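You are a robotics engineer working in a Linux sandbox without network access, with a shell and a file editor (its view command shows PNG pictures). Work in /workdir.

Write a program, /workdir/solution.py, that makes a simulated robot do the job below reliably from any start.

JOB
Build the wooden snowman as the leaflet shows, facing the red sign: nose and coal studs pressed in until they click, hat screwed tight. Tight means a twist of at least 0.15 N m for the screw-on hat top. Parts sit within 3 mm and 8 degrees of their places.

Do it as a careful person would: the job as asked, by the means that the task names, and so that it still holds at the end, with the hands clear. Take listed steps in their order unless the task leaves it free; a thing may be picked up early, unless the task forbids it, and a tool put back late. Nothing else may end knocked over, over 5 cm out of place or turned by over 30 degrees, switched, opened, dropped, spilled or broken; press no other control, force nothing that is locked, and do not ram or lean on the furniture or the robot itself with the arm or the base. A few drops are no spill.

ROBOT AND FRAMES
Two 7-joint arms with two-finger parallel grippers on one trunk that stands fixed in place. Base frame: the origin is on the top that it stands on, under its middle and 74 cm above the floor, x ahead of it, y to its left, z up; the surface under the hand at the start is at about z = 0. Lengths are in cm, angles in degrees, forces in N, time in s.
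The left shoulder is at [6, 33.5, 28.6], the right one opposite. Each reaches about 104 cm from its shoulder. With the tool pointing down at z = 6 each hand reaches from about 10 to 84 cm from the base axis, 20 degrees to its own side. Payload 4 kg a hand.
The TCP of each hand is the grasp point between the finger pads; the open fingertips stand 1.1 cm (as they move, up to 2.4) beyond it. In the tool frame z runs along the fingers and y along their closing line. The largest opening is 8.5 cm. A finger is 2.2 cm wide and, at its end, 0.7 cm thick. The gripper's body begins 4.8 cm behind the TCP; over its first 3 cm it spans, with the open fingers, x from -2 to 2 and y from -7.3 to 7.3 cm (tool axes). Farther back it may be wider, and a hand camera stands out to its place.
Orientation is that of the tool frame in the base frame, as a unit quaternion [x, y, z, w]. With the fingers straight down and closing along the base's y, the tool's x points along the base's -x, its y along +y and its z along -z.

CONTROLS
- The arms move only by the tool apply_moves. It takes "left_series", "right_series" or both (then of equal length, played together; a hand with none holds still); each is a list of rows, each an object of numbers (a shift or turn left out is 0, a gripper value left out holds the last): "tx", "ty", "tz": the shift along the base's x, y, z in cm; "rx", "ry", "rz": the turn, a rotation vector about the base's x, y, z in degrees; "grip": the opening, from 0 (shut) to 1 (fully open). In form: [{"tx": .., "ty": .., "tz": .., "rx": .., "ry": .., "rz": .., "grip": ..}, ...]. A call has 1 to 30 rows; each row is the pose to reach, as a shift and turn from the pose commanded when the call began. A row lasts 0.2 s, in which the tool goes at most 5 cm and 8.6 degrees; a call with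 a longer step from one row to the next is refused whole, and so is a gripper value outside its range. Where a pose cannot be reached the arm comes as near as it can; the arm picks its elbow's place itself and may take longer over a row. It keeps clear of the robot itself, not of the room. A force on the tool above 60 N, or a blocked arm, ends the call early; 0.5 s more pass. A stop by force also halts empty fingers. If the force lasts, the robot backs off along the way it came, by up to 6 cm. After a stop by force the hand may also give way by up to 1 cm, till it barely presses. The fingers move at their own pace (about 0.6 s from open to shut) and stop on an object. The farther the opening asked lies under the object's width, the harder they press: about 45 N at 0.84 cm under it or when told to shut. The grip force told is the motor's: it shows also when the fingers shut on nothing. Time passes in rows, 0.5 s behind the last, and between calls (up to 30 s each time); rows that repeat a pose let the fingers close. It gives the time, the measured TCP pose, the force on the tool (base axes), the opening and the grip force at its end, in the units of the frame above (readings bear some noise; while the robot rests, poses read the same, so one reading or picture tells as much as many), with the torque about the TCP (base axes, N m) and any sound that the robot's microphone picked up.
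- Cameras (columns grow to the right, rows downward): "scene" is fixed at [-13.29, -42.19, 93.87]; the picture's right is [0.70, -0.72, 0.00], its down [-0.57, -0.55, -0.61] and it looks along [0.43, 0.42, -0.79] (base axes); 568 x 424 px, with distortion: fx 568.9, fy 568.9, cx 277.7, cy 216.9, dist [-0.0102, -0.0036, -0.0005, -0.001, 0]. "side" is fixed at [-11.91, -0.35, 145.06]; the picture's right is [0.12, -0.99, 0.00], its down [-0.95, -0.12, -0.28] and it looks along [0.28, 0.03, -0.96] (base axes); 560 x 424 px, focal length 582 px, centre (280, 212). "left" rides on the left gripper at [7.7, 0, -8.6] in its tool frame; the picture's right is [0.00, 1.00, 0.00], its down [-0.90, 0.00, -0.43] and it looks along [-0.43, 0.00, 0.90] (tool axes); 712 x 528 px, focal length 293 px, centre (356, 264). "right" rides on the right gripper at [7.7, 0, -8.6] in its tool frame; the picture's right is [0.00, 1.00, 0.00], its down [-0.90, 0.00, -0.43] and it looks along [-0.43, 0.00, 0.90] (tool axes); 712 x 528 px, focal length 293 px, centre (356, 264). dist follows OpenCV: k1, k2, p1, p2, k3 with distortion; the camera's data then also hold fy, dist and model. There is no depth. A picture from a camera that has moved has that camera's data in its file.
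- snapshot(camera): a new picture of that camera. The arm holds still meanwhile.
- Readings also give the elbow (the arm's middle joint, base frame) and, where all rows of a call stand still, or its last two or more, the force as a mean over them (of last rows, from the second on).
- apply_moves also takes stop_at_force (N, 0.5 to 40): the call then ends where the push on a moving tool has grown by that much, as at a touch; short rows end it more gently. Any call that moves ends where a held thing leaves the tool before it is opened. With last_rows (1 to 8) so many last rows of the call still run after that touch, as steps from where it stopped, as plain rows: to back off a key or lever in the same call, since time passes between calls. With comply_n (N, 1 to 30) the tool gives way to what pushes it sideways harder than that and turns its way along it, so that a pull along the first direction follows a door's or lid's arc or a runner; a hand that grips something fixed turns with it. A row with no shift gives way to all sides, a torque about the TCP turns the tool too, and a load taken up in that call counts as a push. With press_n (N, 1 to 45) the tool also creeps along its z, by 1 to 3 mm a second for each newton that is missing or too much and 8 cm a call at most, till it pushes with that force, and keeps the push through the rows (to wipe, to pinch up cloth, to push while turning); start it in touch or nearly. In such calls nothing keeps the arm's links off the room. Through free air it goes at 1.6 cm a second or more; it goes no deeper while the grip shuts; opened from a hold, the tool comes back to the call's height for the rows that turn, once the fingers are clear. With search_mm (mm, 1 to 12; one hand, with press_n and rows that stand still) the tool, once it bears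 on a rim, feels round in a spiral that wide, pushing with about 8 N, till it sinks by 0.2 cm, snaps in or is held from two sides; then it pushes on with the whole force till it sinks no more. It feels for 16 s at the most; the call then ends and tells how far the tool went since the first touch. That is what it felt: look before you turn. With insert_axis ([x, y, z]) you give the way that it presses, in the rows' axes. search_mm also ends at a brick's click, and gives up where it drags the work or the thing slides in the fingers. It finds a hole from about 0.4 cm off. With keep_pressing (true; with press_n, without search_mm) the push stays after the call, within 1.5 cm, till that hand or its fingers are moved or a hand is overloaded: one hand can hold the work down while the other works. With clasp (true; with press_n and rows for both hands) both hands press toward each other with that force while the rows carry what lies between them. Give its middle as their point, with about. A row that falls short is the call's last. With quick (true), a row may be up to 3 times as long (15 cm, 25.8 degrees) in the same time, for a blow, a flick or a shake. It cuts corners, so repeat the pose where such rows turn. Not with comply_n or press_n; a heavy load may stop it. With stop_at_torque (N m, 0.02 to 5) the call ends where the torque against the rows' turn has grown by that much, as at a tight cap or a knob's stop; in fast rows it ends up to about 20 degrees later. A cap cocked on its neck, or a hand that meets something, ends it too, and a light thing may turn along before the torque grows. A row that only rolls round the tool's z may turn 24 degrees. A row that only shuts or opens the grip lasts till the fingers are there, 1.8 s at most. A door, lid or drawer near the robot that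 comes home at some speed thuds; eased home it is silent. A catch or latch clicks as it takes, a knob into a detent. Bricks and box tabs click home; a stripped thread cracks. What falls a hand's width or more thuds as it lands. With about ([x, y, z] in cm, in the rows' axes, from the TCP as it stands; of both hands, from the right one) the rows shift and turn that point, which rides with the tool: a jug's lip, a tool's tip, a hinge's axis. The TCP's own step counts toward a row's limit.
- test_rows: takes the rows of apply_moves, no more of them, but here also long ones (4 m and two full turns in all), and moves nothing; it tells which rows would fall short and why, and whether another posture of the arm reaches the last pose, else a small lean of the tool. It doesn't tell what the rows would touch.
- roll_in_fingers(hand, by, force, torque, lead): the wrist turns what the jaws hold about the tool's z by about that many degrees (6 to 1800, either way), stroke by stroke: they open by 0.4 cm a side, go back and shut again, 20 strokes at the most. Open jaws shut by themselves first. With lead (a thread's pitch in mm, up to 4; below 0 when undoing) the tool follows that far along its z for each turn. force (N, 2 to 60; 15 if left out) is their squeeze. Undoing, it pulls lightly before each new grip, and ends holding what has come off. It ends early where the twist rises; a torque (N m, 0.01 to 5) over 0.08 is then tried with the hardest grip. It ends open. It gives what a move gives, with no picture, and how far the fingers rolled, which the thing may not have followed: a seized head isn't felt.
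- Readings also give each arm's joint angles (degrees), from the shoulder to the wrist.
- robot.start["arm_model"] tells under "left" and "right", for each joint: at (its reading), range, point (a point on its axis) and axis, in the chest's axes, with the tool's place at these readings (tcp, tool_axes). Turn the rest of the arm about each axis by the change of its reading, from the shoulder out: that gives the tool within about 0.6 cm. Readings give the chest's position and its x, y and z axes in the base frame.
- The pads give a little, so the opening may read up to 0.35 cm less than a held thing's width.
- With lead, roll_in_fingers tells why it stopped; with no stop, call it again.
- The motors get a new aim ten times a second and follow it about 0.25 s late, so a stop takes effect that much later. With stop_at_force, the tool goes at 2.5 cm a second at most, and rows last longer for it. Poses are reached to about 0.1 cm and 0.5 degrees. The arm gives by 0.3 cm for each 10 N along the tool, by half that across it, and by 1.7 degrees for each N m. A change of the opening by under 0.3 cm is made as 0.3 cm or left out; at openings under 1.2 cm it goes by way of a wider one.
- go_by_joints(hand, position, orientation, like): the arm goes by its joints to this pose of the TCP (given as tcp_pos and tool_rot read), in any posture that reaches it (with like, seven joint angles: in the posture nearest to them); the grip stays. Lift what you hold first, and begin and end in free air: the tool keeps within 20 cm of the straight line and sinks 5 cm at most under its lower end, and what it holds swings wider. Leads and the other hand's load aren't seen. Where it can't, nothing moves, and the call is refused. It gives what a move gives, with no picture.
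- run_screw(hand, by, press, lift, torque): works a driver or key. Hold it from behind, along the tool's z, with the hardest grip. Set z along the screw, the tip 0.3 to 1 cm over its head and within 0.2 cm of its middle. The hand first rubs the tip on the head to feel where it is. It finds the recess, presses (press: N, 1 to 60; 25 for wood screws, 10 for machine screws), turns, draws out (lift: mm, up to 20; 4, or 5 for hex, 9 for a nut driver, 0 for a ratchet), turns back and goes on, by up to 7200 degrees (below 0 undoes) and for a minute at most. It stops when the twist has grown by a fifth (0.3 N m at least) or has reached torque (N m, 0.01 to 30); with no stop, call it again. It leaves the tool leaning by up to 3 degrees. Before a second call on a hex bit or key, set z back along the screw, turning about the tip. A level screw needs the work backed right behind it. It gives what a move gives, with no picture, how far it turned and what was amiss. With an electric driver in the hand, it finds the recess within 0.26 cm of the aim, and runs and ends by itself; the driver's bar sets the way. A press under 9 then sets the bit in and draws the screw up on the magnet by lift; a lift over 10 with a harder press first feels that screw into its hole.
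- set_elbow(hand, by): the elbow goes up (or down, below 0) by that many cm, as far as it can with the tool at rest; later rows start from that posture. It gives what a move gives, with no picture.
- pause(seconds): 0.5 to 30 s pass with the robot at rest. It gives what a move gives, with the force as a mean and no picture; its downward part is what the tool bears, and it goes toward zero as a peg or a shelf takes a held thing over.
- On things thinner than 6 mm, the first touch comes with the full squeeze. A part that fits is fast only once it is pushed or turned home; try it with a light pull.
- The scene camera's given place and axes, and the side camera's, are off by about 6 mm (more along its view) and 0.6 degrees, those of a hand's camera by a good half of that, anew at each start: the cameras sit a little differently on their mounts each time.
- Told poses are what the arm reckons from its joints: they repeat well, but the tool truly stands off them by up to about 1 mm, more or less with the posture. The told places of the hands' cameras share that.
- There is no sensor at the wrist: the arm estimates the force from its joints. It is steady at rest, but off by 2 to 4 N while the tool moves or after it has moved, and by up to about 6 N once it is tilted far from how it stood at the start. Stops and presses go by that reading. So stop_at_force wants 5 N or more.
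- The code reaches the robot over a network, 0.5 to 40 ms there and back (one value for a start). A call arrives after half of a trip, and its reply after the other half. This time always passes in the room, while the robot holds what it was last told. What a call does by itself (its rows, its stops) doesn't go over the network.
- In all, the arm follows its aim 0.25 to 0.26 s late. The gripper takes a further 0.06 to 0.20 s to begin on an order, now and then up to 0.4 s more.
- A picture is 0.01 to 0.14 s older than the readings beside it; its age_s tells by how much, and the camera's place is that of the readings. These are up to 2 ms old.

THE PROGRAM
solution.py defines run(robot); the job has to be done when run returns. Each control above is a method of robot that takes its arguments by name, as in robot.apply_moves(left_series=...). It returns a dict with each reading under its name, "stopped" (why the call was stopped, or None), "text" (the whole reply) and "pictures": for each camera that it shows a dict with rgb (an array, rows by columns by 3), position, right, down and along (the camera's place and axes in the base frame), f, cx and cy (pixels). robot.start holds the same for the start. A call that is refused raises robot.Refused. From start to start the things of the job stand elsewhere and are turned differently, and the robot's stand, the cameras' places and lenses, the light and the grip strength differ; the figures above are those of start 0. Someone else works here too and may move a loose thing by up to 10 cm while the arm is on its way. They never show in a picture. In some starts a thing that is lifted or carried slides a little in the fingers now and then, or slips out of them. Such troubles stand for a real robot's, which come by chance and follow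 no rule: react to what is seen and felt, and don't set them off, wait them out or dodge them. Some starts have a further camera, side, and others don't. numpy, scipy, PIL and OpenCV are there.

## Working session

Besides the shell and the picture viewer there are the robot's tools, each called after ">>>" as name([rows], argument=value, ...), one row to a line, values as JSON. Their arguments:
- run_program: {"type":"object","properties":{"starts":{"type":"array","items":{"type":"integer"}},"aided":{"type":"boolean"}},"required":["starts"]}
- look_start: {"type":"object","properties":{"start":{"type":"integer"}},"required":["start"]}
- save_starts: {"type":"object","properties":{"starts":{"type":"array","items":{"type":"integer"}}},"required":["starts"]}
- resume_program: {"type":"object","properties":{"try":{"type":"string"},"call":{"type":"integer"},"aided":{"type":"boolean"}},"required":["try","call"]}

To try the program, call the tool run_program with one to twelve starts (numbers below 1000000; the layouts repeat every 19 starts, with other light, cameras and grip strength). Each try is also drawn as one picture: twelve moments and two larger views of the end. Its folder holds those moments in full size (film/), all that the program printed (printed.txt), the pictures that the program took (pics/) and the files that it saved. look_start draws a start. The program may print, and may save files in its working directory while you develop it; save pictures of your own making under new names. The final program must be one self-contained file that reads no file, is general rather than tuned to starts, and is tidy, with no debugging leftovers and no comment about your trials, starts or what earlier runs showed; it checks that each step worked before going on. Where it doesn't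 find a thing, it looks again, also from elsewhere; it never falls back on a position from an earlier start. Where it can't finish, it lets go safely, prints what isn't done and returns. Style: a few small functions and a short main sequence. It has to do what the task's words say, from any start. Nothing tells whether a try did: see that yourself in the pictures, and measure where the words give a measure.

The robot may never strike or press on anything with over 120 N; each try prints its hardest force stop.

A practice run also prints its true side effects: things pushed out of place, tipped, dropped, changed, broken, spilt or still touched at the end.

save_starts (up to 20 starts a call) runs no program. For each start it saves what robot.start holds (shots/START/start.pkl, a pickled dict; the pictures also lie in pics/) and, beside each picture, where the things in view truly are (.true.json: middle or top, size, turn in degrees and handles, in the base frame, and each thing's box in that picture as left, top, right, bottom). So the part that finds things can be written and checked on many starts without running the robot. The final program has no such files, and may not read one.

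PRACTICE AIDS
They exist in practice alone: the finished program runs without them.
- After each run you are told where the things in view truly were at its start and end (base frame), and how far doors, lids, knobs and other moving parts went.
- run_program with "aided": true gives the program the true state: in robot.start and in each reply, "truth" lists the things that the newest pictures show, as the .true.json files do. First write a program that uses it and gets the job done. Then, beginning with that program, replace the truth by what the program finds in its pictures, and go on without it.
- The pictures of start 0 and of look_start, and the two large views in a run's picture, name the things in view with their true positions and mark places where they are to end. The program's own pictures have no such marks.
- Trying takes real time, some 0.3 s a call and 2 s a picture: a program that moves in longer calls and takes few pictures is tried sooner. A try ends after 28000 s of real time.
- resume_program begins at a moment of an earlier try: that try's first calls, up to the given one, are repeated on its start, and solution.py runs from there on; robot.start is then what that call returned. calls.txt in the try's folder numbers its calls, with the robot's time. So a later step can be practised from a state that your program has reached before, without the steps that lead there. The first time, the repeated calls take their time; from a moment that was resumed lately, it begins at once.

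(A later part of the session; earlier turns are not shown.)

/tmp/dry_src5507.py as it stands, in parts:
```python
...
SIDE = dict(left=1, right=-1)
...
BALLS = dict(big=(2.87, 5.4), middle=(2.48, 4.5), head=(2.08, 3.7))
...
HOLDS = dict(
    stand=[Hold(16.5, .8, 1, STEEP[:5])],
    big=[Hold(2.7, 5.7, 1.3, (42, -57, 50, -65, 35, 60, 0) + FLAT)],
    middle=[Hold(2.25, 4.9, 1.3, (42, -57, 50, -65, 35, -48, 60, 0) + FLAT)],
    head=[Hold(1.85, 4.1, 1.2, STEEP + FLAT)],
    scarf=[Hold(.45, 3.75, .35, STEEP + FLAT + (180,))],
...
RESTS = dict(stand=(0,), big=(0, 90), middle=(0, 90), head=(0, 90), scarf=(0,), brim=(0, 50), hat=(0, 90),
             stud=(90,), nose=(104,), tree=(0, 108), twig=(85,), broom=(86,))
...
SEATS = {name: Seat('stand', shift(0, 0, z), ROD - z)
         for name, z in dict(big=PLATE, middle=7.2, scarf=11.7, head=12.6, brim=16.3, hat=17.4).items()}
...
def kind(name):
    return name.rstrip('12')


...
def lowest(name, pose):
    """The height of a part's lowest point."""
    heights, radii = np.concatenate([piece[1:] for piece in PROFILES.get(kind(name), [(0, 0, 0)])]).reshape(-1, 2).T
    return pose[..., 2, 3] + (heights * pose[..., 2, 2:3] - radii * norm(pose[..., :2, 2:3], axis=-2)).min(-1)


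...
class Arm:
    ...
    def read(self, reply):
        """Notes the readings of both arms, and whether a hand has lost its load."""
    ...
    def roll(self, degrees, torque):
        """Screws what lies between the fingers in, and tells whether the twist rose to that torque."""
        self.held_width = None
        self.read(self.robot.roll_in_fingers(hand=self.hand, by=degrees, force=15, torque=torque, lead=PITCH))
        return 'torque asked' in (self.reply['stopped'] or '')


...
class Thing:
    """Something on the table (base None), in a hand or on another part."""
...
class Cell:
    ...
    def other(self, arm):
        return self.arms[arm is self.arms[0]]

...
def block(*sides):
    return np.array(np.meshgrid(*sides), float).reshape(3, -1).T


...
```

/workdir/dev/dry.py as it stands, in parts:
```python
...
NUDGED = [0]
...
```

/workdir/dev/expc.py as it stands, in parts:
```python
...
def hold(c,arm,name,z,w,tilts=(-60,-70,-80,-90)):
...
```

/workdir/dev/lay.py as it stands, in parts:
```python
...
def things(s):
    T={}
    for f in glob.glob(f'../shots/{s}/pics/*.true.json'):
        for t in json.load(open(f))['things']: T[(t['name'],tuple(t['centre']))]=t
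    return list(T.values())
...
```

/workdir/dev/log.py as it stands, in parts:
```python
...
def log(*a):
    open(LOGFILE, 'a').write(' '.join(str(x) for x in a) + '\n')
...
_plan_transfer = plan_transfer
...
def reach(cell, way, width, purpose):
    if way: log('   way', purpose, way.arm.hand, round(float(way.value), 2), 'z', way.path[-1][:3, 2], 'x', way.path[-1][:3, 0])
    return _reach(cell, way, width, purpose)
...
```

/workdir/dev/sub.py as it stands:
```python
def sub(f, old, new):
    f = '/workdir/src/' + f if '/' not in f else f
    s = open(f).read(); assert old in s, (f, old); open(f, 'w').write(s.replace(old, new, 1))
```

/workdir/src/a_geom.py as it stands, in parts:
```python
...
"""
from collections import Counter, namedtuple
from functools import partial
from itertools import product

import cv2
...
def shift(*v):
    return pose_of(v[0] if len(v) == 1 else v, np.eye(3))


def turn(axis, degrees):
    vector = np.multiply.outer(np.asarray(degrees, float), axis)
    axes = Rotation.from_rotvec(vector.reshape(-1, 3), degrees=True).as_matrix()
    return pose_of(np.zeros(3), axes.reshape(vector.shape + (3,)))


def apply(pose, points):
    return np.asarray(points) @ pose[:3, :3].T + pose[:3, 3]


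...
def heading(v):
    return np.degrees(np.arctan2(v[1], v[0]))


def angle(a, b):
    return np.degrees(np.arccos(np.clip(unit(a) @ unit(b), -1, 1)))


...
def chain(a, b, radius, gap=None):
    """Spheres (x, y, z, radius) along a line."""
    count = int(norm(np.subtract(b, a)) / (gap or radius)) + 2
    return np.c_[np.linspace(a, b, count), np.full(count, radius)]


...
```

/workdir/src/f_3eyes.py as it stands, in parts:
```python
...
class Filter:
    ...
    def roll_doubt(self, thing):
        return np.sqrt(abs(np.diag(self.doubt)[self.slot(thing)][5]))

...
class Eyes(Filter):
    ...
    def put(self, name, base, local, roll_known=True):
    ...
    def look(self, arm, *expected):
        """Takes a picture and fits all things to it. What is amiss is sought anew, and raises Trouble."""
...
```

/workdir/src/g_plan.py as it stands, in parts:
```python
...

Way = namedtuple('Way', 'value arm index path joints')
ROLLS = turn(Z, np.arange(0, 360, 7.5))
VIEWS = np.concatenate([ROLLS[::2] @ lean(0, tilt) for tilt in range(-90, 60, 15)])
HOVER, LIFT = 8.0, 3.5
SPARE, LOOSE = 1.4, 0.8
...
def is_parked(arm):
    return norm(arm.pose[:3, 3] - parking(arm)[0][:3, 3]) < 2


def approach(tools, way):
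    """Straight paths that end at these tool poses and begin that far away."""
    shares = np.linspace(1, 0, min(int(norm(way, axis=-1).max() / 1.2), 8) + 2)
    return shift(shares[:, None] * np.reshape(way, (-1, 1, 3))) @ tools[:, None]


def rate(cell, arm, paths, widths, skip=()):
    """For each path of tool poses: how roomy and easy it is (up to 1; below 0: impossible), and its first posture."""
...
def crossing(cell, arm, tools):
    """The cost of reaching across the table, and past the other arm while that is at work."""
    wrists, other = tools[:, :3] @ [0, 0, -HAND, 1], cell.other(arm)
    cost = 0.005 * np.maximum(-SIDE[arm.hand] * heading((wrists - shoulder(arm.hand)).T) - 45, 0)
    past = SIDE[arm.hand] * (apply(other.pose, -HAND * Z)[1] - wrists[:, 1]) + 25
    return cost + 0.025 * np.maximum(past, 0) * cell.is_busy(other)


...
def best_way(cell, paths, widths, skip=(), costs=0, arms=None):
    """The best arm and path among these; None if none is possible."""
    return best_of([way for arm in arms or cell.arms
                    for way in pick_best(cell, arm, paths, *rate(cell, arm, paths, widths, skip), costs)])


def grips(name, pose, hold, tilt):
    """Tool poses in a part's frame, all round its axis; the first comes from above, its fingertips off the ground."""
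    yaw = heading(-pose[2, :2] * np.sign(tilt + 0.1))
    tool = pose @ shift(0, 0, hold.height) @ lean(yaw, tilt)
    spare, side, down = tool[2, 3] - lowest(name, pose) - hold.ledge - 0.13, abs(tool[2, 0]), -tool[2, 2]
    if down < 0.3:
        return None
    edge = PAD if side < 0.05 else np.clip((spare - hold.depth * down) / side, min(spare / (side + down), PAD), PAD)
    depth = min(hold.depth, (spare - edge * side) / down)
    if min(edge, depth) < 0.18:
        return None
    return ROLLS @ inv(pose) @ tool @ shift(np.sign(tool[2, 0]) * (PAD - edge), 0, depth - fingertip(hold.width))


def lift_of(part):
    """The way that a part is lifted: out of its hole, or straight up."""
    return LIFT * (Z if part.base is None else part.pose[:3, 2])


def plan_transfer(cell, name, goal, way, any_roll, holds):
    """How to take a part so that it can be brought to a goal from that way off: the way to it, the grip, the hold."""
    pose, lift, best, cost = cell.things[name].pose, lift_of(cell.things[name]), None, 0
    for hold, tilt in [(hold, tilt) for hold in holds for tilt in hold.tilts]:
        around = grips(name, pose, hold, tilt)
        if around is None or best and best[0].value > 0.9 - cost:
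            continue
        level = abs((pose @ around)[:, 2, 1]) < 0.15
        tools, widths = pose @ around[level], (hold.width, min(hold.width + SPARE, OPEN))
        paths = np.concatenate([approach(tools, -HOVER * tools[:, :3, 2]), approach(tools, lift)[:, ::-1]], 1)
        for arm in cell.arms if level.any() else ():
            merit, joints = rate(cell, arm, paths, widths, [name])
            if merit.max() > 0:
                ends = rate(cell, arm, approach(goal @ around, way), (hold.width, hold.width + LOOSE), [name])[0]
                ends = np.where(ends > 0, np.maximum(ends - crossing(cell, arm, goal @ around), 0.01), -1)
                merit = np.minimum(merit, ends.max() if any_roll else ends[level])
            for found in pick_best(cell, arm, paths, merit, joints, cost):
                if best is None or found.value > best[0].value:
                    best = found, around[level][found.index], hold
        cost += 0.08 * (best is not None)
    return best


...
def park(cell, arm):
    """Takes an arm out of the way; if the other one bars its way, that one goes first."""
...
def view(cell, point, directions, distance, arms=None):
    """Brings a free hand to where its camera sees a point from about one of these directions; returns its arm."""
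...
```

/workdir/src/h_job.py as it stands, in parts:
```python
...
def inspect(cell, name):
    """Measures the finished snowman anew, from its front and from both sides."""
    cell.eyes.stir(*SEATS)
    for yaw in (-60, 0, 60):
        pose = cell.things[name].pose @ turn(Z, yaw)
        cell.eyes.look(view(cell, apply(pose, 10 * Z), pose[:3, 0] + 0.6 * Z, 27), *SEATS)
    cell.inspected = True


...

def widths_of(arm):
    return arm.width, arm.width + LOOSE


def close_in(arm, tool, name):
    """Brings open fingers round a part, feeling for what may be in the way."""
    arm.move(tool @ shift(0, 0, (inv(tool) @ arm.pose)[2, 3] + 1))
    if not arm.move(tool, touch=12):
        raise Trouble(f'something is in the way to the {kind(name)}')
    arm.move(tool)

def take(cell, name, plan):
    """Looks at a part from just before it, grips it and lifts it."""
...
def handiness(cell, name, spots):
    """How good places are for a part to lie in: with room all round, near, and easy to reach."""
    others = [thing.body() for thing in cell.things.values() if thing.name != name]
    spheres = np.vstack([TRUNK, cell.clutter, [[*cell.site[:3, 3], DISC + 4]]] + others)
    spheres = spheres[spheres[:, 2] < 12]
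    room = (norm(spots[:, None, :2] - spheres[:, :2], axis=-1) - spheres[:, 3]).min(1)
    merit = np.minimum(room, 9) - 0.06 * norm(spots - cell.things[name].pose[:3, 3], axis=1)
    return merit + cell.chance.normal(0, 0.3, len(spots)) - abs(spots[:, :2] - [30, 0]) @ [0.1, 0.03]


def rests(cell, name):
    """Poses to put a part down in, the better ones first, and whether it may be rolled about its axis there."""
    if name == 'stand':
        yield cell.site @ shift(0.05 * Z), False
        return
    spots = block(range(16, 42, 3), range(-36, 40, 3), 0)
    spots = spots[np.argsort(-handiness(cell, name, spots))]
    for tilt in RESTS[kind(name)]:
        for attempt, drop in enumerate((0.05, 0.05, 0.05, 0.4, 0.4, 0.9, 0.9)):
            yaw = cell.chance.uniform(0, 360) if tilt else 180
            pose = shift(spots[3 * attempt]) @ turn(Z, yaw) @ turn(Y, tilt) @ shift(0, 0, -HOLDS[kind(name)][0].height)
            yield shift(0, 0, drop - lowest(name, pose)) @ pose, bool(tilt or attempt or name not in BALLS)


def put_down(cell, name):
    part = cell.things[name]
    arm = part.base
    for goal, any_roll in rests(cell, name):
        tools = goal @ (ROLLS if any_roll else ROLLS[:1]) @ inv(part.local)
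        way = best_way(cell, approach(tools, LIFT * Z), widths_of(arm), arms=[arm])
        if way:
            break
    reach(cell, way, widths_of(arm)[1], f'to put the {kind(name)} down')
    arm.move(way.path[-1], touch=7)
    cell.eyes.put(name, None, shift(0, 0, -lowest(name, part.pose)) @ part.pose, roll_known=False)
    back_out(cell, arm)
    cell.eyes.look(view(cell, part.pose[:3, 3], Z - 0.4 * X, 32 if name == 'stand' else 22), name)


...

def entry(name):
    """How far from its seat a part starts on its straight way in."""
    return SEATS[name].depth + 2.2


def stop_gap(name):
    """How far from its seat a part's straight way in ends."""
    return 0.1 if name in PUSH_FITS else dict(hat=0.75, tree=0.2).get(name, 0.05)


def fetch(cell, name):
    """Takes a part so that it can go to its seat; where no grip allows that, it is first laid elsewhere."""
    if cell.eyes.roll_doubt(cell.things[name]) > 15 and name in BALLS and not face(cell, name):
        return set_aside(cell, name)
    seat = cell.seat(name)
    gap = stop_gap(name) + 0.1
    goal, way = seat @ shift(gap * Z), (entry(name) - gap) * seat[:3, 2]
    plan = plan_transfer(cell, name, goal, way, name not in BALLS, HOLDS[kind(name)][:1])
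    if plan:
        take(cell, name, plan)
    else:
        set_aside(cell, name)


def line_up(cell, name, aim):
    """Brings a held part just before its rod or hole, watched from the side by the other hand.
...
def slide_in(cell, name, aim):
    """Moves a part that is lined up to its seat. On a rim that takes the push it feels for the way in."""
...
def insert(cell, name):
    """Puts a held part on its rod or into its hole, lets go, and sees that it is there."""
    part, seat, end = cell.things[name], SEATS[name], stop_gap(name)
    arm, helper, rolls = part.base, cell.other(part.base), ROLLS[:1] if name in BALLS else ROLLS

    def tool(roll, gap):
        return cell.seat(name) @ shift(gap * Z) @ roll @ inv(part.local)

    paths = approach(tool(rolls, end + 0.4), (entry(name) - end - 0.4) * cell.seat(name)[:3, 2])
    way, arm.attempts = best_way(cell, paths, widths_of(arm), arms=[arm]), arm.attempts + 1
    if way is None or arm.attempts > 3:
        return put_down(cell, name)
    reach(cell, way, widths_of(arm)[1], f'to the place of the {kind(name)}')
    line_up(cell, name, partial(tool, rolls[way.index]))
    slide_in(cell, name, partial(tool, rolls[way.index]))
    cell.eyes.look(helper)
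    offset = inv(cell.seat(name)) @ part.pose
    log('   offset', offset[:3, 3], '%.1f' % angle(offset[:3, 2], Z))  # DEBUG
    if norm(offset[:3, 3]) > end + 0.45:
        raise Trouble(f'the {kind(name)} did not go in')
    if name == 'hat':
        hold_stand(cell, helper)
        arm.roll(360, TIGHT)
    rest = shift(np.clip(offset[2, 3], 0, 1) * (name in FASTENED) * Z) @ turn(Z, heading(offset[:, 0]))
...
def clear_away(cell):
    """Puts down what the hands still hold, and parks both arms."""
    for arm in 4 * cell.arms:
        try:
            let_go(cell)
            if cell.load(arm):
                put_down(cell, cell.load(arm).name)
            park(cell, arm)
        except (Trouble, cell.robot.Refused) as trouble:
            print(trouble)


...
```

```bash
cd /workdir; cat src/f_3eyes.py; cat dev/log.py; cat dev/dry.py; cat dev/dryall.sh; cat dev/sub.py
```

```text
# ---------------------------------------------------------------- keeping track of things

THINGS = ('stand', 'board', 'leaflet', *BALLS, 'brim', 'scarf', 'hat', 'tree', 'broom', 'twig1', 'twig2', 'nose',
          'stud1', 'stud2')
ROUGHNESS = dict(leaflet=.4, board=.05, broom=.08, twig=.06, scarf=.05, tree=.05, brim=.04)


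def point_motion(pose, points):
    """How points that ride on a pose move with its six small shifts and turns."""
    axes = pose[:3, :3].T
    swing = np.radians(np.cross(axes, points[:, None] - pose[:3, 3]))
    return np.concatenate([np.broadcast_to(axes, swing.shape), swing], 1)


def nudged(pose, change):
    return pose @ pose_of(change[:3], Rotation.from_rotvec(change[3:], degrees=True).as_matrix())


class Filter:
    """A Kalman filter over the poses of all things, the cameras' mounts and the arms' errors, fed by outlines."""

    def __init__(self, cell):
        self.cell, self.matches = cell, {}
        self.lenses = {arm: Lens(arm) for arm in cell.arms}
        keys = [*cell.arms, *SIDE, *THINGS]
        self.slots = {key: slice(6 * i, 6 * i + 6) for i, key in enumerate(keys)}
        self.doubt = np.zeros((6 * len(keys), 6 * len(keys)))
        for lens in self.lenses.values():
            self.loosen(lens, lens.pose, (.3, .3, .45, .35, .35, .35))

    def slot(self, node):
        return self.slots[getattr(node, 'name', node)]

    def roll_doubt(self, thing):
        return np.sqrt(abs(np.diag(self.doubt)[self.slot(thing)][5]))

    def reset(self, node):
        self.doubt[self.slot(node)] = self.doubt[:, self.slot(node)] = 0

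    def loosen(self, node, frame, spread):
        """Admits that a pose may be off by so many cm and degrees along and about a frame's axes."""
        own = inv(node.pose) @ frame
        spread = np.c_[point_motion(own, np.zeros((1, 3)))[0], np.r_[np.zeros((3, 3)), own[:3, :3].T]].T * spread
        self.doubt[self.slot(node), self.slot(node)] += spread @ spread.T

    def shifts(self, picture, thing, points, out, is_round):
        """How far each point moves outward in the picture with each of the unknowns; a round outline shows no roll."""
        camera, rows = picture.camera, np.zeros((len(points), len(self.doubt)))
        local = apply(inv(camera), points)
        across = np.c_[out, -(out * local[:, :2]).sum(1) / local[:, 2]] * picture.focus / local[:, 2:] @ camera[:3, :3].T
        links = [(picture.lens, camera, -1), (picture.arm, picture.tool @ picture.arm.local, -1)]
        axis = thing.pose[:3, 2]
        spin = is_round * (point_motion(thing.pose, points)[:, 5] * across).sum(1)
        while thing is not None:
            links.append((thing, thing.pose, 1))
            thing = thing.base
        for node, pose, sign in links:
            motion = np.einsum('nkj,nj->nk', point_motion(pose, points), across)
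            rows[:, self.slot(node)] += sign * (motion - np.outer(spin, np.r_[0, 0, 0, axis @ pose[:3, :3]]))
        return rows

    def measure(self, picture, index, change, share):
        """What one patch's edges tell, as normal equations; the patch as a whole may be a little off or swollen."""
        _, thing, piece, _ = picture.patches[index]
        points, pixels, out = picture.rim(index)
        if len(points) < 4:
            return 0
        rows = self.shifts(picture, thing, points, out, piece.facing is None and kind(thing.name) in PROFILES)
        unsure = (np.sqrt(abs((rows @ self.doubt * rows).sum(1))) + 1) * share
        gaps, plain = picture.edges(piece.colour, pixels, out, np.clip(2.5 * unsure, 2, 16))
        trust = plain * (plain > 0.2) / (1 + (gaps / (0.7 + unsure)) ** 2) ** 2
        rough = 0.25 + ROUGHNESS.get(kind(thing.name), 0.02) * picture.focus / norm(points[0] - picture.eye)
        self.matches[thing.name].extend((plain > 0.2) & (abs(gaps) < 1 + rough))
        full = np.c_[rows, gaps + rows @ change, 0.7 * rough * out, np.full(len(out), rough)] * np.sqrt(trust)[:, None] / 0.6
        full = full.T @ full
        return full[:-3, :-3] - full[:-3, -3:] @ np.linalg.solve(full[-3:, -3:] + np.eye(3), full[-3:, :-3])

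    def refine(self, picture, names=THINGS):
        """Fits the outlines of these things to a picture's edges, and notes which points found their edge."""
        for arm, lens in self.lenses.items():
            if abs(picture.joints[arm] - lens.joints).max() > 12:
                self.reset(arm)
                arm.local, lens.joints = SAME, picture.joints[arm]
                self.loosen(arm, arm.pose, (.07, .07, .07, .1, .1, .1))
        size = len(self.doubt)
        change = np.zeros(size)
        picture.draw(self.cell)
        for share in (1, .7, .4, .2, .1):
            self.matches.update({name: [] for name in names})
            full = np.zeros((size + 1, size + 1))
            for index, patch in enumerate(picture.patches):
                if patch.thing and patch.thing.name in names:
                    full += self.measure(picture, index, change, share)
            doubt = np.linalg.solve(np.eye(size) + self.doubt @ full[:-1, :-1], self.doubt)
            step, change = doubt @ full[:-1, -1] - change, doubt @ full[:-1, -1]
            for node in (*self.cell.arms, *self.lenses.values(), *self.cell.things.values()):
                node.local = nudged(node.local, step[self.slot(node)])
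            picture.draw(self.cell)
        self.doubt = (doubt + doubt.T) / 2

    def fit(self, name):
        """The share of a thing's outline that found its edge in the last picture; 1 if little of it showed."""
        return np.mean(self.matches[name]) if len(self.matches[name]) > 15 else 1


class Lens(Thing):
    """A hand's camera, with the table's colour as it sees it and the posture that the arm's error was found in."""

    def __init__(self, arm):
        super().__init__(arm.hand, arm, MOUNT)
        self.table, self.joints = np.array([130, 165, 140]), np.full(7, np.inf)


class Eyes(Filter):
    """Finds the things, follows them from picture to picture, and notices when one is gone."""

    def __init__(self, cell):
        super().__init__(cell)
        self.pictures, self.lost, self.riders = [], {}, {}
        self.kit = {name: Thing(name, None, SAME) for name in THINGS}

    def put(self, name, base, local, roll_known=True):
        thing = self.cell.things[name] = self.kit[name]
        thing.base, thing.local = base, local
        self.lost.pop(name, None)
        self.cell.ghosts.pop(name, None)
        self.reset(thing)
        self.unsettle(thing)
        self.loosen(thing, thing.pose, (0, 0, 0, 0, 0, 40 * (name in BALLS and not roll_known)))
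        self.cell.things.update({rider: self.kit[rider] for rider in self.riders.pop(name, ())})

    def family(self, name):
        return [name] + [other for other, thing in self.cell.things.items() if thing.rides_on(self.kit[name])]

    def forget(self, name):
        """Notes a thing as lost; the arms still avoid its place. What is on it comes back with it."""
        if name in self.cell.things:
            self.lost[name], self.riders[name] = self.kit[name].pose[:3, 3], self.family(name)[1:]
            bodies = [self.cell.things.pop(each).body() for each in self.family(name)]
            if not isinstance(self.kit[name].base, Arm):
                self.cell.ghosts[name] = np.vstack(bodies)

    def unsettle(self, thing):
        """Admits that a thing may have moved a little, in the ways that are open to it."""
        pose = thing.pose
        self.loosen(thing, pose, (0, 0, 0, 0, 0, 3 * (thing.name in BALLS or thing.name not in SEATS)))
        if isinstance(thing.base, Arm):
            self.loosen(thing, thing.base.pose @ shift(1.5 * Z), (.2, .02, .2, .5, 2, .5))
        elif thing.base is None:
            lying = abs(pose[2, 2]) < 0.995
            slack = 0.3 if thing.name in SEATS else 0.7
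            self.loosen(thing, shift(pose[:3, 3]), (slack, slack, .15 * lying, 0, 0, 5 * lying))
            self.loosen(thing, pose, (0, 0, 0, 3 * lying, 3 * lying, 0))
        elif thing.name in ON_ROD:
            self.loosen(thing, pose, (.02, .02, .3 * (thing.name == 'hat'), 0, 0, 0))
        else:
            self.loosen(thing, pose @ shift(0.7 * Z), (.02, .02, .2, 3, 3, 0))

    def stir(self, *names):
        """Admits that a touch may have moved the stand and these things."""
        for name, thing in self.cell.things.items():
            if name in ('stand', *names):
                self.unsettle(thing)

    def is_amiss(self, picture, thing, expected):
        """Whether a thing isn't where it is thought to be; one that is expected there has to fit well."""
        area, own, bare = picture.colouring(thing)
        if expected or self.fit(thing.name) < .5 or area > 40 and bare > .5: log('     see', thing.name, '*' * expected, '%d %.2f %.2f' % (area, own, bare), len(self.matches[thing.name]), '%.2f' % np.mean(self.matches[thing.name] or [0]))  # DEBUG
        pinned = thing.name in ON_ROD[:-1] and self.cell.is_seated(ON_ROD[ON_ROD.index(thing.name) + 1])
        if pinned or isinstance(thing.base, Arm):
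            return False
        return area > 40 and (bare > 0.7 or expected and (own < 0.35 or self.fit(thing.name) < 0.3))

    def look(self, arm, *expected):
        """Takes a picture and fits all things to it. What is amiss is sought anew, and raises Trouble."""
        picture = Picture(self.cell, arm, self.lenses[arm])
        self.pictures = self.pictures[-7:] + [picture]
        self.refine(picture)
        unfit = [name for name in self.cell.things if self.fit(name) < 0.45]
        if unfit:
            log('     refit', *['%s %.2f' % (n, self.fit(n)) for n in unfit])  # DEBUG
            for name in 2 * unfit:
                self.unsettle(self.kit[name])
            self.refine(picture, {each for name in unfit for each in self.family(name)})
        amiss = [name for name, thing in self.cell.things.items() if self.is_amiss(picture, thing, name in expected)]
        for name in amiss:
            self.forget(name)
        if amiss:
            self.find(1)
            raise Trouble(f'not where it should be: {", ".join(amiss)}')

    def is_missing(self, name):
        return name not in self.cell.things and not any(name in riders for riders in self.riders.values())

    def find(self, count, enough=CONVINCING):
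        """Seeks what is missing in the last so many pictures, the large things first. Mere hints are noted."""
        pictures = self.pictures[-count:]
        for name in THINGS:
            missing = list(filter(self.is_missing, BALLS if name in BALLS else [name]))
            for picture in pictures if missing else ():
                picture.draw(self.cell)
            finds = {rival: locate(self.cell, pictures, rival, self.kit[rival].base is not None) for rival in missing}
            name = max(finds, key=lambda rival: finds[rival].merit, default=None)
            merit, pose, base = finds[name] if name else Find(0, None)
            if merit > enough:
                self.put(name, base, inv(base.pose) @ pose if base else pose, roll_known=False)
                for picture in sorted(pictures, key=lambda picture: norm(picture.eye - pose[:3, 3])):
                    self.refine(picture, self.family(name))
            elif merit > 0.4 * enough and count > 2:
                self.lost[name] = pose[:3, 3]

    def orient(self, ball, count):
        """Finds how a ball is turned from the last so many pictures, and tells whether its front was seen."""
        pose, sure = orientation(self.pictures[-count:], ball)
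        if ball.base is None:
            pose = shift((ground(self.cell, pose[None, :3, 3])[0] - lowest(ball.name, pose)) * Z) @ pose
        self.put(ball.name, ball.base, inv(ball.base.pose) @ pose if ball.base else pose, roll_known=sure)
        self.refine(self.pictures[-1], [ball.name])
        return sure

# ================================================================ DEV ONLY
import pickle, time, os
np.set_printoptions(precision=2, suppress=True, linewidth=220)
NAMES = {'snowman stand': 'stand', 'big snowball': 'big', 'middle snowball': 'middle', 'snowman head': 'head', 'knitted scarf ring': 'scarf', 'top hat brim': 'brim', 'twig arm': 'twig', 'little fir tree': 'tree', 'toy broom': 'broom', 'screw-on hat top': 'hat', 'carrot nose': 'nose', 'coal stud': 'stud', 'peg board': 'board', 'snowman leaflet': 'leaflet'}
MIDDLE = dict(stud=1, nose=1.8, twig=3.05, broom=4.4, tree=3.55, hat=1.2, brim=.55, scarf=.45, big=2.7, middle=2.25, head=1.85, stand=9.3, board=.9)
def true_poses(truth):
    P = []
    for t in truth:
        n = NAMES.get(t['name'])
        if not n: continue
        c = np.array(t['centre'], float); a = t['yaw']
        if n in ('stand', 'big', 'middle', 'head'): T = shift(c[0], c[1], t['foot_top_z'][0]) @ turn(Z, a - 90)
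        elif n == 'stud': T = shift(c) @ turn(Z, a + 180) @ turn(Y, 180 - t['tilt']) @ shift(0, 0, -1)
        elif n == 'nose': T = shift(c) @ turn(Z, a) @ turn(Y, t['tilt']) @ shift(0, 0, -1.8)
        elif n == 'leaflet': T = shift(c[0], c[1], 0) @ turn(Z, a) @ shift(0, -9.65, 0)
        else: T = shift(c[0], c[1], t['foot_top_z'][0]) @ turn(Z, a)
        P.append((n, T, t))
    return P
LOGFILE = 'log.txt'
def log(*a):
    open(LOGFILE, 'a').write(' '.join(str(x) for x in a) + '\n')
class Spy:
    def __init__(s, robot):
        s.robot, s.n, s.start, s.Refused, s.last = robot, 0, robot.start, robot.Refused, robot.start
    def __getattr__(s, name):
        def call(**kw):
            s.n += 1
            try: r = getattr(s.robot, name)(**kw)
            except s.Refused as e:
                log(f'[{s.n}] {name} REFUSED {e}'); raise
            s.last = r
            if name == 'snapshot': return r
            h = kw.get('hand') or ('left' if 'left_series' in kw else 'right'); g = lambda k: np.array(r[h + '_' + k])
            opt = {k: v for k, v in kw.items() if k in ('stop_at_force', 'press_n', 'search_mm', 'by', 'stop_at_torque')}
            if 'like' in kw: opt = 'dq %d' % abs(g('joint angles') - kw['like']).max()
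            ex = {k: v for k, v in r.items() if not k.startswith(('left_', 'right_', 'chest', 'left joints', 'right joints', 'stopped', 'stops so')) and k not in ('text', 'truth', 'pictures', 't')}
            log(f"[{s.n}] {r['t']:.0f}s", name[:5], h[0], g('tcp_pos'), 'F', g('contact_force'), 'w', g('gripper_width'), g('joint angles').round().astype(int), opt or '', ex or '', (r['stopped'] or '')[:90], 'REACH' if 'out of reach' in r['text'] else '')
            return r
        return call
def traced(f):
    def g(cell, *a, **k):
        log('>>', f.__name__, *[x for x in a if isinstance(x, str)])
        try: return f(cell, *a, **k)
        except Trouble as e:
            if not hasattr(e, 'told'): log('!!', f.__name__, e)
            e.told = 1; raise
    g.__name__ = f.__name__
    return g
for _n in 'survey search face inspect take put_down set_aside set_up fetch insert straighten click_in hold_stand screw_tight clear_away nudge'.split():
    if _n in globals(): globals()[_n] = traced(globals()[_n])
_plan_transfer = plan_transfer
def plan_transfer(cell, name, goal, way, any_roll, holds):
    t = time.process_time(); p = _plan_transfer(cell, name, goal, way, any_roll, holds)
    log('   plan', name, goal[:3, 3], None if p is None else (p[0].arm.hand, round(float(p[0].value), 2), 'h', p[2].height, 'tilt %.0f' % angle(-p[1][:3, 2], Z), 'cam', 'low' if p[1][2, 0] < 0 else 'high'), '%.1fs' % (time.process_time() - t))
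    return p
_reach = reach
def reach(cell, way, width, purpose):
    if way: log('   way', purpose, way.arm.hand, round(float(way.value), 2), 'z', way.path[-1][:3, 2], 'x', way.path[-1][:3, 0])
    return _reach(cell, way, width, purpose)
def state_of(cell):
    key = lambda b: getattr(b, 'hand', None) or getattr(b, 'name', None)
    return dict(things={n: (key(t.base), t.local) for n, t in cell.things.items()}, handled={n: key(t.base) for n, t in cell.eyes.kit.items()}, doubt=cell.eyes.doubt.astype(np.float32), clutter=cell.clutter, site=cell.site, fastened=set(cell.fastened), ghosts=dict(cell.ghosts), riders=dict(cell.eyes.riders),
                arms={a.hand: dict(local=a.local, bias=a.bias, held_width=a.held_width, way_out=a.way_out, course=a.course, attempts=a.attempts) for a in cell.arms}, lenses={l.name: dict(local=l.local, table=l.table, joints=l.joints) for l in cell.eyes.lenses.values()})
def restore(cell, s):
    bases = {**{a.hand: a for a in cell.arms}, **cell.eyes.kit, None: None}; cell.things.clear()
    for n, b in s['handled'].items(): cell.eyes.kit[n].base = bases[b]
    for n, (b, local) in s['things'].items():
        t = cell.things[n] = cell.eyes.kit[n]; t.base, t.local = bases[b], local
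    cell.eyes.doubt, cell.clutter, cell.site, cell.fastened = s['doubt'].astype(float), s['clutter'], s['site'], set(s['fastened'])
    cell.ghosts, cell.eyes.riders = s.get('ghosts', {}), s.get('riders', {})
    for a in cell.arms: a.__dict__.update(s['arms'][a.hand]); cell.eyes.lenses[a].__dict__.update(s['lenses'][a.hand])
def errors(cell, truth):
    E = {}
    for m, t in cell.things.items():
        C = [(apply(t.pose, MIDDLE[n] * Z) - tr['centre'], T, tr) for n, T, tr in true_poses(truth) if n == kind(m) and n in MIDDLE]
        if C:
            d, T, tr = min(C, key=lambda c: norm(c[0]))
            if norm(d) < 2.5 or kind(m) not in ('stud', 'twig') or len(C) > 1:
                E[m] = d, (heading(t.pose[:, 0]) - heading(T[:, 0]) + 180) % 360 - 180 if m in ('stand', *BALLS) else angle(t.pose[:3, 2], Z) - (180 - tr['tilt'] if kind(m) == 'stud' else tr['tilt'])
    return E
_look = Eyes.look
OPS, DEPTH = [], [0]
def recorded(f):
    def g(s, *a, **k):
        if not DEPTH[0]: OPS.append((f.__name__, [('node', getattr(x, 'hand', None) or x.name) if isinstance(x, (Arm, Thing)) else x for x in a], k))
        DEPTH[0] += 1
        try: return f(s, *a, **k)
        finally: DEPTH[0] -= 1
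    return g
for _n in 'put forget unsettle stir find orient'.split(): setattr(Eyes, _n, recorded(getattr(Eyes, _n)))
def spied_look(s, arm, *expected):
    cell = s.cell; before = state_of(cell); s.k = getattr(s, 'k', 0) + 1
    log(f'[{cell.robot.n + 1}] look {s.k}', arm.hand, *expected[:2])
    ops = OPS[:]; OPS.clear(); DEPTH[0] += 1
    try: _look(s, arm, *expected)
    finally:
        DEPTH[0] -= 1
        r = {**arm.reply, **cell.robot.last}
        if 'pictures' in r and arm.hand in r['pictures']:
            r['pictures'] = {arm.hand: {k: v for k, v in r['pictures'][arm.hand].items() if k != 'rgb'}}
            pickle.dump(dict(before=before, ops=ops, reply=r, hand=arm.hand, expected=expected, call=cell.robot.n), open('look_%03d.pkl' % s.k, 'wb'))
        if 'truth' in r:
            E = errors(cell, r['truth']); ref = E.get('stand', [0 * Z])[0]; out = []
            for m, (d, a) in E.items():
                t = cell.things[m]; d = d - ref * (t.base is not None)
                if t.base in cell.arms or m in expected[:2] or norm(d) > .3 or abs(a) > 4 and (m not in BALLS or s.roll_doubt(t) < 15): out.append(f"{m}{'*' * (t.base in cell.arms)}{d}{a:.0f}")
            if out: log('     err', *out)
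Eyes.look = spied_look
_run = run
def run(robot):
    t, w = time.process_time(), time.time()
    try: _run(Spy(robot))
    finally: log('cpu', time.process_time() - t, 'real', time.time() - w)
import sys, json, glob, numpy as np, os
sys.path.insert(0, '/workdir/dev')
src = ''.join(open(f).read() + '\n' for f in sorted(glob.glob('/workdir/src/[a-z]_*.py'))) + open('/workdir/dev/log.py').read()
SRC = f'/tmp/dry_src{os.getpid()}.py'; open(SRC, 'w').write(src)
exec(compile(src, SRC, 'exec'))
def layout(s):
    T = {}
    for f in glob.glob(f'/workdir/shots/{s}/pics/*.true.json'):
        for t in json.load(open(f))['things']: T[(t['name'], tuple(t['centre']))] = t
    L = list(T.values()); names = [t['name'] for t in L]
    tw = [np.array(t['centre'][:2]) for t in L if t['name'] == 'twig arm']; br = [t for t in L if t['name'] == 'toy broom']
    if 'peg board' not in names:
        a = br[0]['yaw']; c = np.array(br[0]['centre'][:2]) - (turn(Z, a)[:2, :2] @ [8, 2.8])
        L.append(dict(name='peg board', centre=[*c, .9], yaw=a, tilt=0, foot_top_z=[0, 1.8]))
    if 'snowman leaflet' not in names: L.append(dict(name='snowman leaflet', centre=[57, 12, 13.3], yaw=-90, tilt=0, foot_top_z=[0, 26.5]))
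    for n, k in (('coal stud', 2), ('carrot nose', 1), ('screw-on hat top', 1), ('little fir tree', 1), ('top hat brim', 1)):
        for i in range(k - names.count(n)): L.append(dict(name=n, centre=[22 + 8 * i + (len(n) % 3) * 0, -30 - len(n) % 7, .65 if n[0] == 'c' else 1], yaw=30, tilt={'coal stud': 90, 'carrot nose': 104}.get(n, 0), foot_top_z=[0, 1]))
    return L
class Fake:
    class Refused(Exception): pass
    def __init__(s, lay):
        import pickle
        st = pickle.load(open(f'/workdir/shots/{lay}/start.pkl', 'rb')); s.t = 0
        s.T = {h: pose_of(np.array(st[h + '_tcp_pos']), Rotation.from_quat(st[h + '_tool_rot']).as_matrix()) for h in SIDE}
        s.q = {h: np.array(st[h + '_joint angles']) for h in SIDE}; s.w = {h: 8.5 for h in SIDE}
        s.truth = layout(lay); s.start = s.reply(); s.cell = None
    def reply(s, **kw):
        r = dict(t=s.t, stopped=None, text='', truth=s.truth)
        for h in SIDE:
            r.update({h + '_tcp_pos': s.T[h][:3, 3].tolist(), h + '_tool_rot': Rotation.from_matrix(s.T[h][:3, :3]).as_quat(), h + '_joint angles': s.q[h], h + '_gripper_width': s.w[h], h + '_gripper_force': 0, h + '_contact_force': [0, 0, 0], h + '_torque': [0, 0, 0]})
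        r.update(kw); return r
    def apply_moves(s, left_series=None, right_series=None, **kw):
        h = 'left' if left_series else 'right'; rows = left_series or right_series; r = rows[-1]; ex = {}
        d = np.array([r.get(k, 0) for k in ('tx', 'ty', 'tz')]); w = [r.get(k, 0) for k in ('rx', 'ry', 'rz')]
        s.t += .5 + max(.2 * len(rows), norm(d) / 2.5 if 'stop_at_force' in kw else 0)
        s.T[h] = pose_of(s.T[h][:3, 3] + d, Rotation.from_rotvec(w, degrees=True).as_matrix() @ s.T[h][:3, :3])
        q = nearest_posture(h, s.T[h], s.q[h])
        if q is None: log('UNREACHABLE')
        else: s.q[h] = q
        if 'grip' in r:
            s.w[h] = r['grip'] * 8.5; f = sys._getframe(); 
            while f and f.f_code.co_name not in ('take', 'click_in', 'straighten', 'reach', 'back_out'): f = f.f_back
            if f and 'hold' in f.f_locals and r['grip'] == 0: s.w[h] = f.f_locals['hold'].width
            if f and f.f_code.co_name == 'click_in': s.w[h] = f.f_locals['span']; ex = dict(heard='snap')
        return s.reply(**ex)
    def go_by_joints(s, hand, position, orientation, like):
        s.t += .9 + abs(s.q[hand] - like).max() / 50
        s.T[hand] = pose_of(np.array(position), Rotation.from_quat(orientation).as_matrix()); s.q[hand] = np.array(like); return s.reply()
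    def roll_in_fingers(s, hand, **kw): s.t += 60; s.w[hand] = 4.2; return s.reply(stopped='torque asked')
def dry_look(s, arm, *expected):
    s.cell.robot.robot.t += .2; log('snap '); s.doubt = s.doubt * 0 + np.diag(np.diag(s.doubt) * (np.diag(s.doubt) > 225))
def dry_find(s, count, enough=0):
    for n, T, tr in true_poses(s.cell.robot.robot.truth):
        for m in ([n + '1', n + '2'] if n in ('stud', 'twig') else [n]):
            if m not in s.cell.things:
                if m in s.lost:
                    a = [a for a in s.cell.arms if not is_parked(a)][0]; T = shift((NUDGED[0] - s.lost[m]) * [1, 1, 0]) @ s.kit[m].local
                s.put(m, None, T, False); break
NUDGED = [0]
_nudge = nudge
def nudge(cell, name):
    _nudge(cell, name); a = [a for a in cell.arms if a.way_out][0]; p = apply(a.pose, fingertip(0) * Z); NUDGED[0] = p + 1.6 * unit((p - cell.eyes.lost[name]) * [1, 1, 0])
def dry_orient(s, ball, count): s.reset(ball); return True
def clutter(cell, pictures): return np.array([[62, 50, 4, 6], [*apply(cell.things['leaflet'].pose, 18 * Y) + 1000 * X + 30 * Z, 1000]])
Eyes.look, Eyes.find, Eyes.orient = dry_look, dry_find, dry_orient
def hops(L):
    import re
    return max([float(m) for m in re.findall(r'LOADED (\S+)', L)] + [0])
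_drive = drive
def drive(cell, arm, corners):
    t = time.process_time(); n = cell.robot.n; top = 0; hop = arm.hop
    def spy(p, q):
        nonlocal top; top = max(top, p[2, 3]); hop(p, q)
    arm.hop = spy
    try: _drive(cell, arm, corners)
    finally: del arm.hop
    if cell.load(arm): log('LOADED %.0f' % top, cell.load(arm).name, cell.robot.n - n, '%.1fs' % (time.process_time() - t))
if __name__ == '__main__':
    for lay in map(int, sys.argv[1:]):
        LOGFILE = f'/tmp/dry_{lay}.txt'; open(LOGFILE, 'w'); t0 = time.time()
        f = Fake(lay); print('== layout', lay); MOST_STEPS = 60; MOST_SETBACKS = 4
        try: run(f)
        except Trouble as e: print('FATAL', e)
        L = open(LOGFILE).read()
        print('   sim %.0f cpu %.0f' % (f.t, time.time() - t0), 'aside', dict(Counter(l.split()[-1] for l in L.split('\n') if l.startswith('>> set_aside'))), 'unreach', L.count('UNREACH'), 'trees', L.count('tree search'), 'pics', L.count('snap '), 'high', [l.split()[2] + l.split()[1] for l in L.split('\n') if l.startswith('LOADED') and float(l.split()[1]) > 28])
cd /workdir/dev; (python dry.py 0 1 2 3 4 5 6 7 8 9 > /tmp/a.txt 2>&1 & python dry.py 10 11 12 13 14 15 16 17 18 > /tmp/b.txt 2>&1; wait); cat /tmp/a.txt /tmp/b.txt | uniq -c
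def sub(f, old, new):
    f = '/workdir/src/' + f if '/' not in f else f
    s = open(f).read(); assert old in s, (f, old); open(f, 'w').write(s.replace(old, new, 1))
```

```bash
cd /workdir; cat > /tmp/e.py <<'EOF'
import sys; sys.path.insert(0,'dev')
from sub import sub
sub('g_plan.py', """    yaw = heading(-pose[2, :2] * np.sign(tilt + 0.1))
""", """    yaw, plumb = heading(-pose[2, :2] * np.sign(tilt + 0.1)), angle(pose[:3, 2], Z)
    tilt = np.sign(tilt) * plumb if abs(abs(tilt) - plumb) < 8 else tilt
""")
sub('g_plan.py', '''def lift_of(part):
    """The way that a part is lifted: out of its hole, or straight up."""
    return LIFT * (Z if part.base is None else part.pose[:3, 2])


def plan_transfer(cell, name, goal, way, any_roll, holds):
    """How to take a part so that it can be brought to a goal from that way off: the way to it, the grip, the hold."""
    pose, lift, best, cost = cell.things[name].pose, lift_of(cell.things[name]), None, 0
''', '''def lift_of(part):
    """The way that a part is lifted: out of its hole, or straight up."""
    return LIFT * (part.pose[:3, 2] if isinstance(part.base, Thing) else Z)


def delivering(cell, arm, tools, goal):
    """The paths on which these tool poses bring a part to its goal, and their costs."""
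    barring = np.maximum(SIDE[arm.hand] * tools[:, 1, 2] - 0.15, 0)
    return approach(tools, goal.way), crossing(cell, arm, tools) + 2 * barring * goal.helped


def plan_transfer(cell, part, goal, holds):
    """How to take a part so that it can be brought to a goal: the way to it, the grip and the hold."""
    name, pose, lift, best, cost = part.name, part.pose, lift_of(part), None, 0
''')
sub('g_plan.py', """                ends = rate(cell, arm, approach(goal @ around, way), (hold.width, hold.width + LOOSE), [name])[0]
                ends = np.where(ends > 0, np.maximum(ends - crossing(cell, arm, goal @ around), 0.01), -1)
                merit = np.minimum(merit, ends.max() if any_roll else ends[level])
""", """                ends, costs = delivering(cell, arm, goal.pose @ around, goal)
                ends = rate(cell, arm, ends, (hold.width, hold.width + LOOSE), [name])[0]
                ends = np.where((ends > 0) & (costs < 0.7), np.maximum(ends - costs, 0.01), -1)
                merit = np.minimum(merit, ends.max() if goal.any_roll else ends[level])
""")
sub('g_plan.py', """Way = namedtuple('Way', 'value arm index path joints')
""", """Way = namedtuple('Way', 'value arm index path joints')
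# Where a part is to go, from what way off, whether its roll is free, and whether the other hand needs room there.
Goal = namedtuple('Goal', 'pose way any_roll helped', defaults=[False])
""")
sub('h_job.py', '''def rests(cell, name):
    """Poses to put a part down in, the better ones first, and whether it may be rolled about its axis there."""
    if name == 'stand':
        yield cell.site @ shift(0.05 * Z), False
        return
    spots = block(range(16, 42, 3), range(-36, 40, 3), 0)
    spots = spots[np.argsort(-handiness(cell, name, spots))]
    for tilt in RESTS[kind(name)]:
        for attempt, drop in enumerate((0.05, 0.05, 0.05, 0.4, 0.4, 0.9, 0.9)):
            yaw = cell.chance.uniform(0, 360) if tilt else 180
            pose = shift(spots[3 * attempt]) @ turn(Z, yaw) @ turn(Y, tilt) @ shift(0, 0, -HOLDS[kind(name)][0].height)
            yield shift(0, 0, drop - lowest(name, pose)) @ pose, bool(tilt or attempt or name not in BALLS)


def put_down(cell, name):
    part = cell.things[name]
    arm = part.base
    for goal, any_roll in rests(cell, name):
        tools = goal @ (ROLLS if any_roll else ROLLS[:1]) @ inv(part.local)
        way = best_way(cell, approach(tools, LIFT * Z), widths_of(arm), arms=[arm])
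        if way:
            break
    reach(cell, way, widths_of(arm)[1], f'to put the {kind(name)} down')
''', '''def rests(cell, name):
    """Goals for putting a part down, the better ones first; if it is due, first those that it can be fetched from."""
    if name == 'stand':
        return [Goal(cell.site @ shift(0.05 * Z), LIFT * Z, False)]
    spots, goals = block(range(16, 42, 3), range(-36, 40, 3), 0), []
    spots = spots[np.argsort(-handiness(cell, name, spots))]
    for tilt, (attempt, drop) in product(RESTS[kind(name)], enumerate((0.05, 0.05, 0.05, 0.05, 0.4, 0.4, 0.9, 0.9))):
        yaw = cell.chance.uniform(0, 360) if tilt else 180
        pose = shift(spots[3 * attempt]) @ turn(Z, yaw) @ turn(Y, tilt) @ shift(0, 0, -HOLDS[kind(name)][0].height)
        goals.append(Goal(shift(0, 0, drop - lowest(name, pose)) @ pose, LIFT * Z, bool(tilt or attempt or name not in BALLS)))
    due = all(map(cell.is_seated, list(SEATS)[:list(SEATS).index(name)])) and 'stand' in cell.things
    return itertools.chain((goal for goal in goals if due and plan_fetch(cell, Thing(name, None, goal.pose))), goals)


def put_down(cell, name, *preferred):
    part = cell.things[name]
    arm = part.base
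    for goal in itertools.chain(preferred, rests(cell, name)):
        way = plan_delivery(cell, part, goal)
        if way:
            break
    reach(cell, way, widths_of(arm)[1], f'to put the {kind(name)} down')
''')
sub('h_job.py', '''    for goal, any_roll in rests(cell, name):
        plan = plan_transfer(cell, name, goal, LIFT * Z, any_roll, HOLDS[kind(name)])
        if plan:
            take(cell, name, plan)
            return put_down(cell, name)
''', '''    for goal in rests(cell, name):
        plan = plan_transfer(cell, cell.things[name], goal, HOLDS[kind(name)])
        if plan:
            take(cell, name, plan)
            return put_down(cell, name, goal)
''')
sub('h_job.py', '''def widths_of(arm):
    return arm.width, arm.width + LOOSE
''', '''def widths_of(arm):
    return arm.width, arm.width + LOOSE


def plan_delivery(cell, part, goal):
    """The best way for a held part to a goal; its index is that of the roll."""
    arm, rolls = part.base, ROLLS if goal.any_roll else ROLLS[:1]
    paths, costs = delivering(cell, arm, goal.pose @ rolls @ inv(part.local), goal)
    return best_way(cell, paths, widths_of(arm), costs=costs, arms=[arm])
''')
sub('h_job.py', '''def entry(name):
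    """How far from its seat a part starts on its straight way in."""
    return SEATS[name].depth + 2.2


''', '')
sub('h_job.py', '''    seat = cell.seat(name)
    gap = stop_gap(name) + 0.1
    goal, way = seat @ shift(gap * Z), (entry(name) - gap) * seat[:3, 2]
    plan = plan_transfer(cell, name, goal, way, name not in BALLS, HOLDS[kind(name)][:1])
    if plan:
''', '''    plan = plan_fetch(cell, cell.things[name])
    if not plan and cell.eyes.swap(name):
        plan = plan_fetch(cell, cell.things[name])
    if plan:
''')
sub('h_job.py', '''def fetch(cell, name):
''', '''def seat_goal(cell, name, spare):
    """A part's goal that much short of the end of its way in."""
    seat, gap = cell.seat(name), stop_gap(name) + spare
    way = (SEATS[name].depth + 2.2 - gap) * seat[:3, 2]
    return Goal(seat @ shift(gap * Z), way, name not in BALLS, SEATS[name].base in BALLS)


def plan_fetch(cell, part):
    return plan_transfer(cell, part, seat_goal(cell, part.name, 0.1), HOLDS[kind(part.name)][:1])


def fetch(cell, name):
''')
sub('h_job.py', '''    arm, helper, rolls = part.base, cell.other(part.base), ROLLS[:1] if name in BALLS else ROLLS

    def tool(roll, gap):
        return cell.seat(name) @ shift(gap * Z) @ roll @ inv(part.local)

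    paths = approach(tool(rolls, end + 0.4), (entry(name) - end - 0.4) * cell.seat(name)[:3, 2])
    way, arm.attempts = best_way(cell, paths, widths_of(arm), arms=[arm]), arm.attempts + 1
    if way is None or arm.attempts > 3:
        return put_down(cell, name)
    reach(cell, way, widths_of(arm)[1], f'to the place of the {kind(name)}')
    line_up(cell, name, partial(tool, rolls[way.index]))
    slide_in(cell, name, partial(tool, rolls[way.index]))
''', '''    arm, helper = part.base, cell.other(part.base)
    way, arm.attempts = plan_delivery(cell, part, seat_goal(cell, name, 0.4)), arm.attempts + 1
    if way is None or arm.attempts > 3:
        return put_down(cell, name)

    def aim(gap):
        return cell.seat(name) @ shift(gap * Z) @ ROLLS[way.index] @ inv(part.local)

    reach(cell, way, widths_of(arm)[1], f'to the place of the {kind(name)}')
    line_up(cell, name, aim)
    slide_in(cell, name, aim)
''')
sub('f_3eyes.py', '''    def family(self, name):
''', '''    def swap(self, name):
        """Lets a part and its twin change names if both lie loose, and tells whether they did."""
        twins = [thing for thing in self.cell.things.values() if kind(thing.name) == kind(name) and thing.base is None]
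        for thing, local in zip(twins, [twin.local for twin in reversed(twins)]):
            self.put(thing.name, None, local, self.roll_doubt(thing) < 15)
        return len(twins) > 1

    def family(self, name):
''')
sub('h_job.py', "abs(spots[:, :2] - [30, 0]) @ [0.1, 0.03]", "abs(spots[:, :2] - [30, -5]) @ [0.1, 0.06]")
sub('h_job.py', "np.minimum(room, 9)", "np.minimum(room, 8)")
sub('h_job.py', '''    for yaw in (-60, 0, 60):
        pose = cell.things[name].pose @ turn(Z, yaw)
        cell.eyes.look(view(cell, apply(pose, 10 * Z), pose[:3, 0] + 0.6 * Z, 27), *SEATS)
''', '''    for yaw, distance in ((-60, 27), (0, 27), (60, 27), (20, 40)):
        pose = cell.things[name].pose @ turn(Z, yaw)
        cell.eyes.look(view(cell, apply(pose, 10 * Z), pose[:3, 0] + 0.6 * Z, distance), *SEATS)
''')
sub('h_job.py', '''    """Puts down what the hands still hold, and parks both arms."""
''', '''    """Puts down what the hands still hold, and parks an arm that is low or near the snowman."""
''')
sub('h_job.py', '''            park(cell, arm)
        except''', '''            if arm.pose[2, 3] < 15 or norm(arm.pose[:2, 3] - cell.eyes.kit['stand'].pose[:2, 3]) < 20:
                park(cell, arm)
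        except''')
sub('a_geom.py', "from collections import Counter, namedtuple\nfrom functools import partial\nfrom itertools import product\n", "import itertools\nfrom collections import Counter, namedtuple\nfrom functools import partial\n")
import re,glob
for f in glob.glob('src/*.py'):
    s=open(f).read(); open(f,'w').write(re.sub(r'(?<![\w.])product\(', 'itertools.product(', s))
sub('dev/log.py', '''def plan_transfer(cell, name, goal, way, any_roll, holds):
    t = time.process_time(); p = _plan_transfer(cell, name, goal, way, any_roll, holds)
    log('   plan', name, goal[:3, 3],''', '''def plan_transfer(cell, part, goal, holds):
    t = time.process_time(); p = _plan_transfer(cell, part, goal, holds)
    log('   plan', part.name, part.pose[:3, 3], goal.pose[:3, 3],''')
sub('dev/log.py', "'put forget unsettle stir find orient'", "'put forget unsettle stir find orient swap'")
sub('dev/dry.py', '''                if m in s.lost:
                    a = [a for a in s.cell.arms if not is_parked(a)][0]; T = shift((NUDGED[0] - s.lost[m]) * [1, 1, 0]) @ s.kit[m].local
''', '''                if m in NUDGED: T = shift((NUDGED.pop(m) - s.kit[m].local[:3, 3]) * [1, 1, 0]) @ s.kit[m].local
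''')
sub('dev/dry.py', "NUDGED = [0]", "NUDGED = {}")
sub('dev/dry.py', "NUDGED[0] = p +", "NUDGED[name] = p +")
EOF
python /tmp/e.py; export OMP_NUM_THREADS=1; time bash dev/dryall.sh
```

```text
Still running in the background as job /tmp/bash_jobs.1000/fe7d1a606c13 (pid 5716).
```

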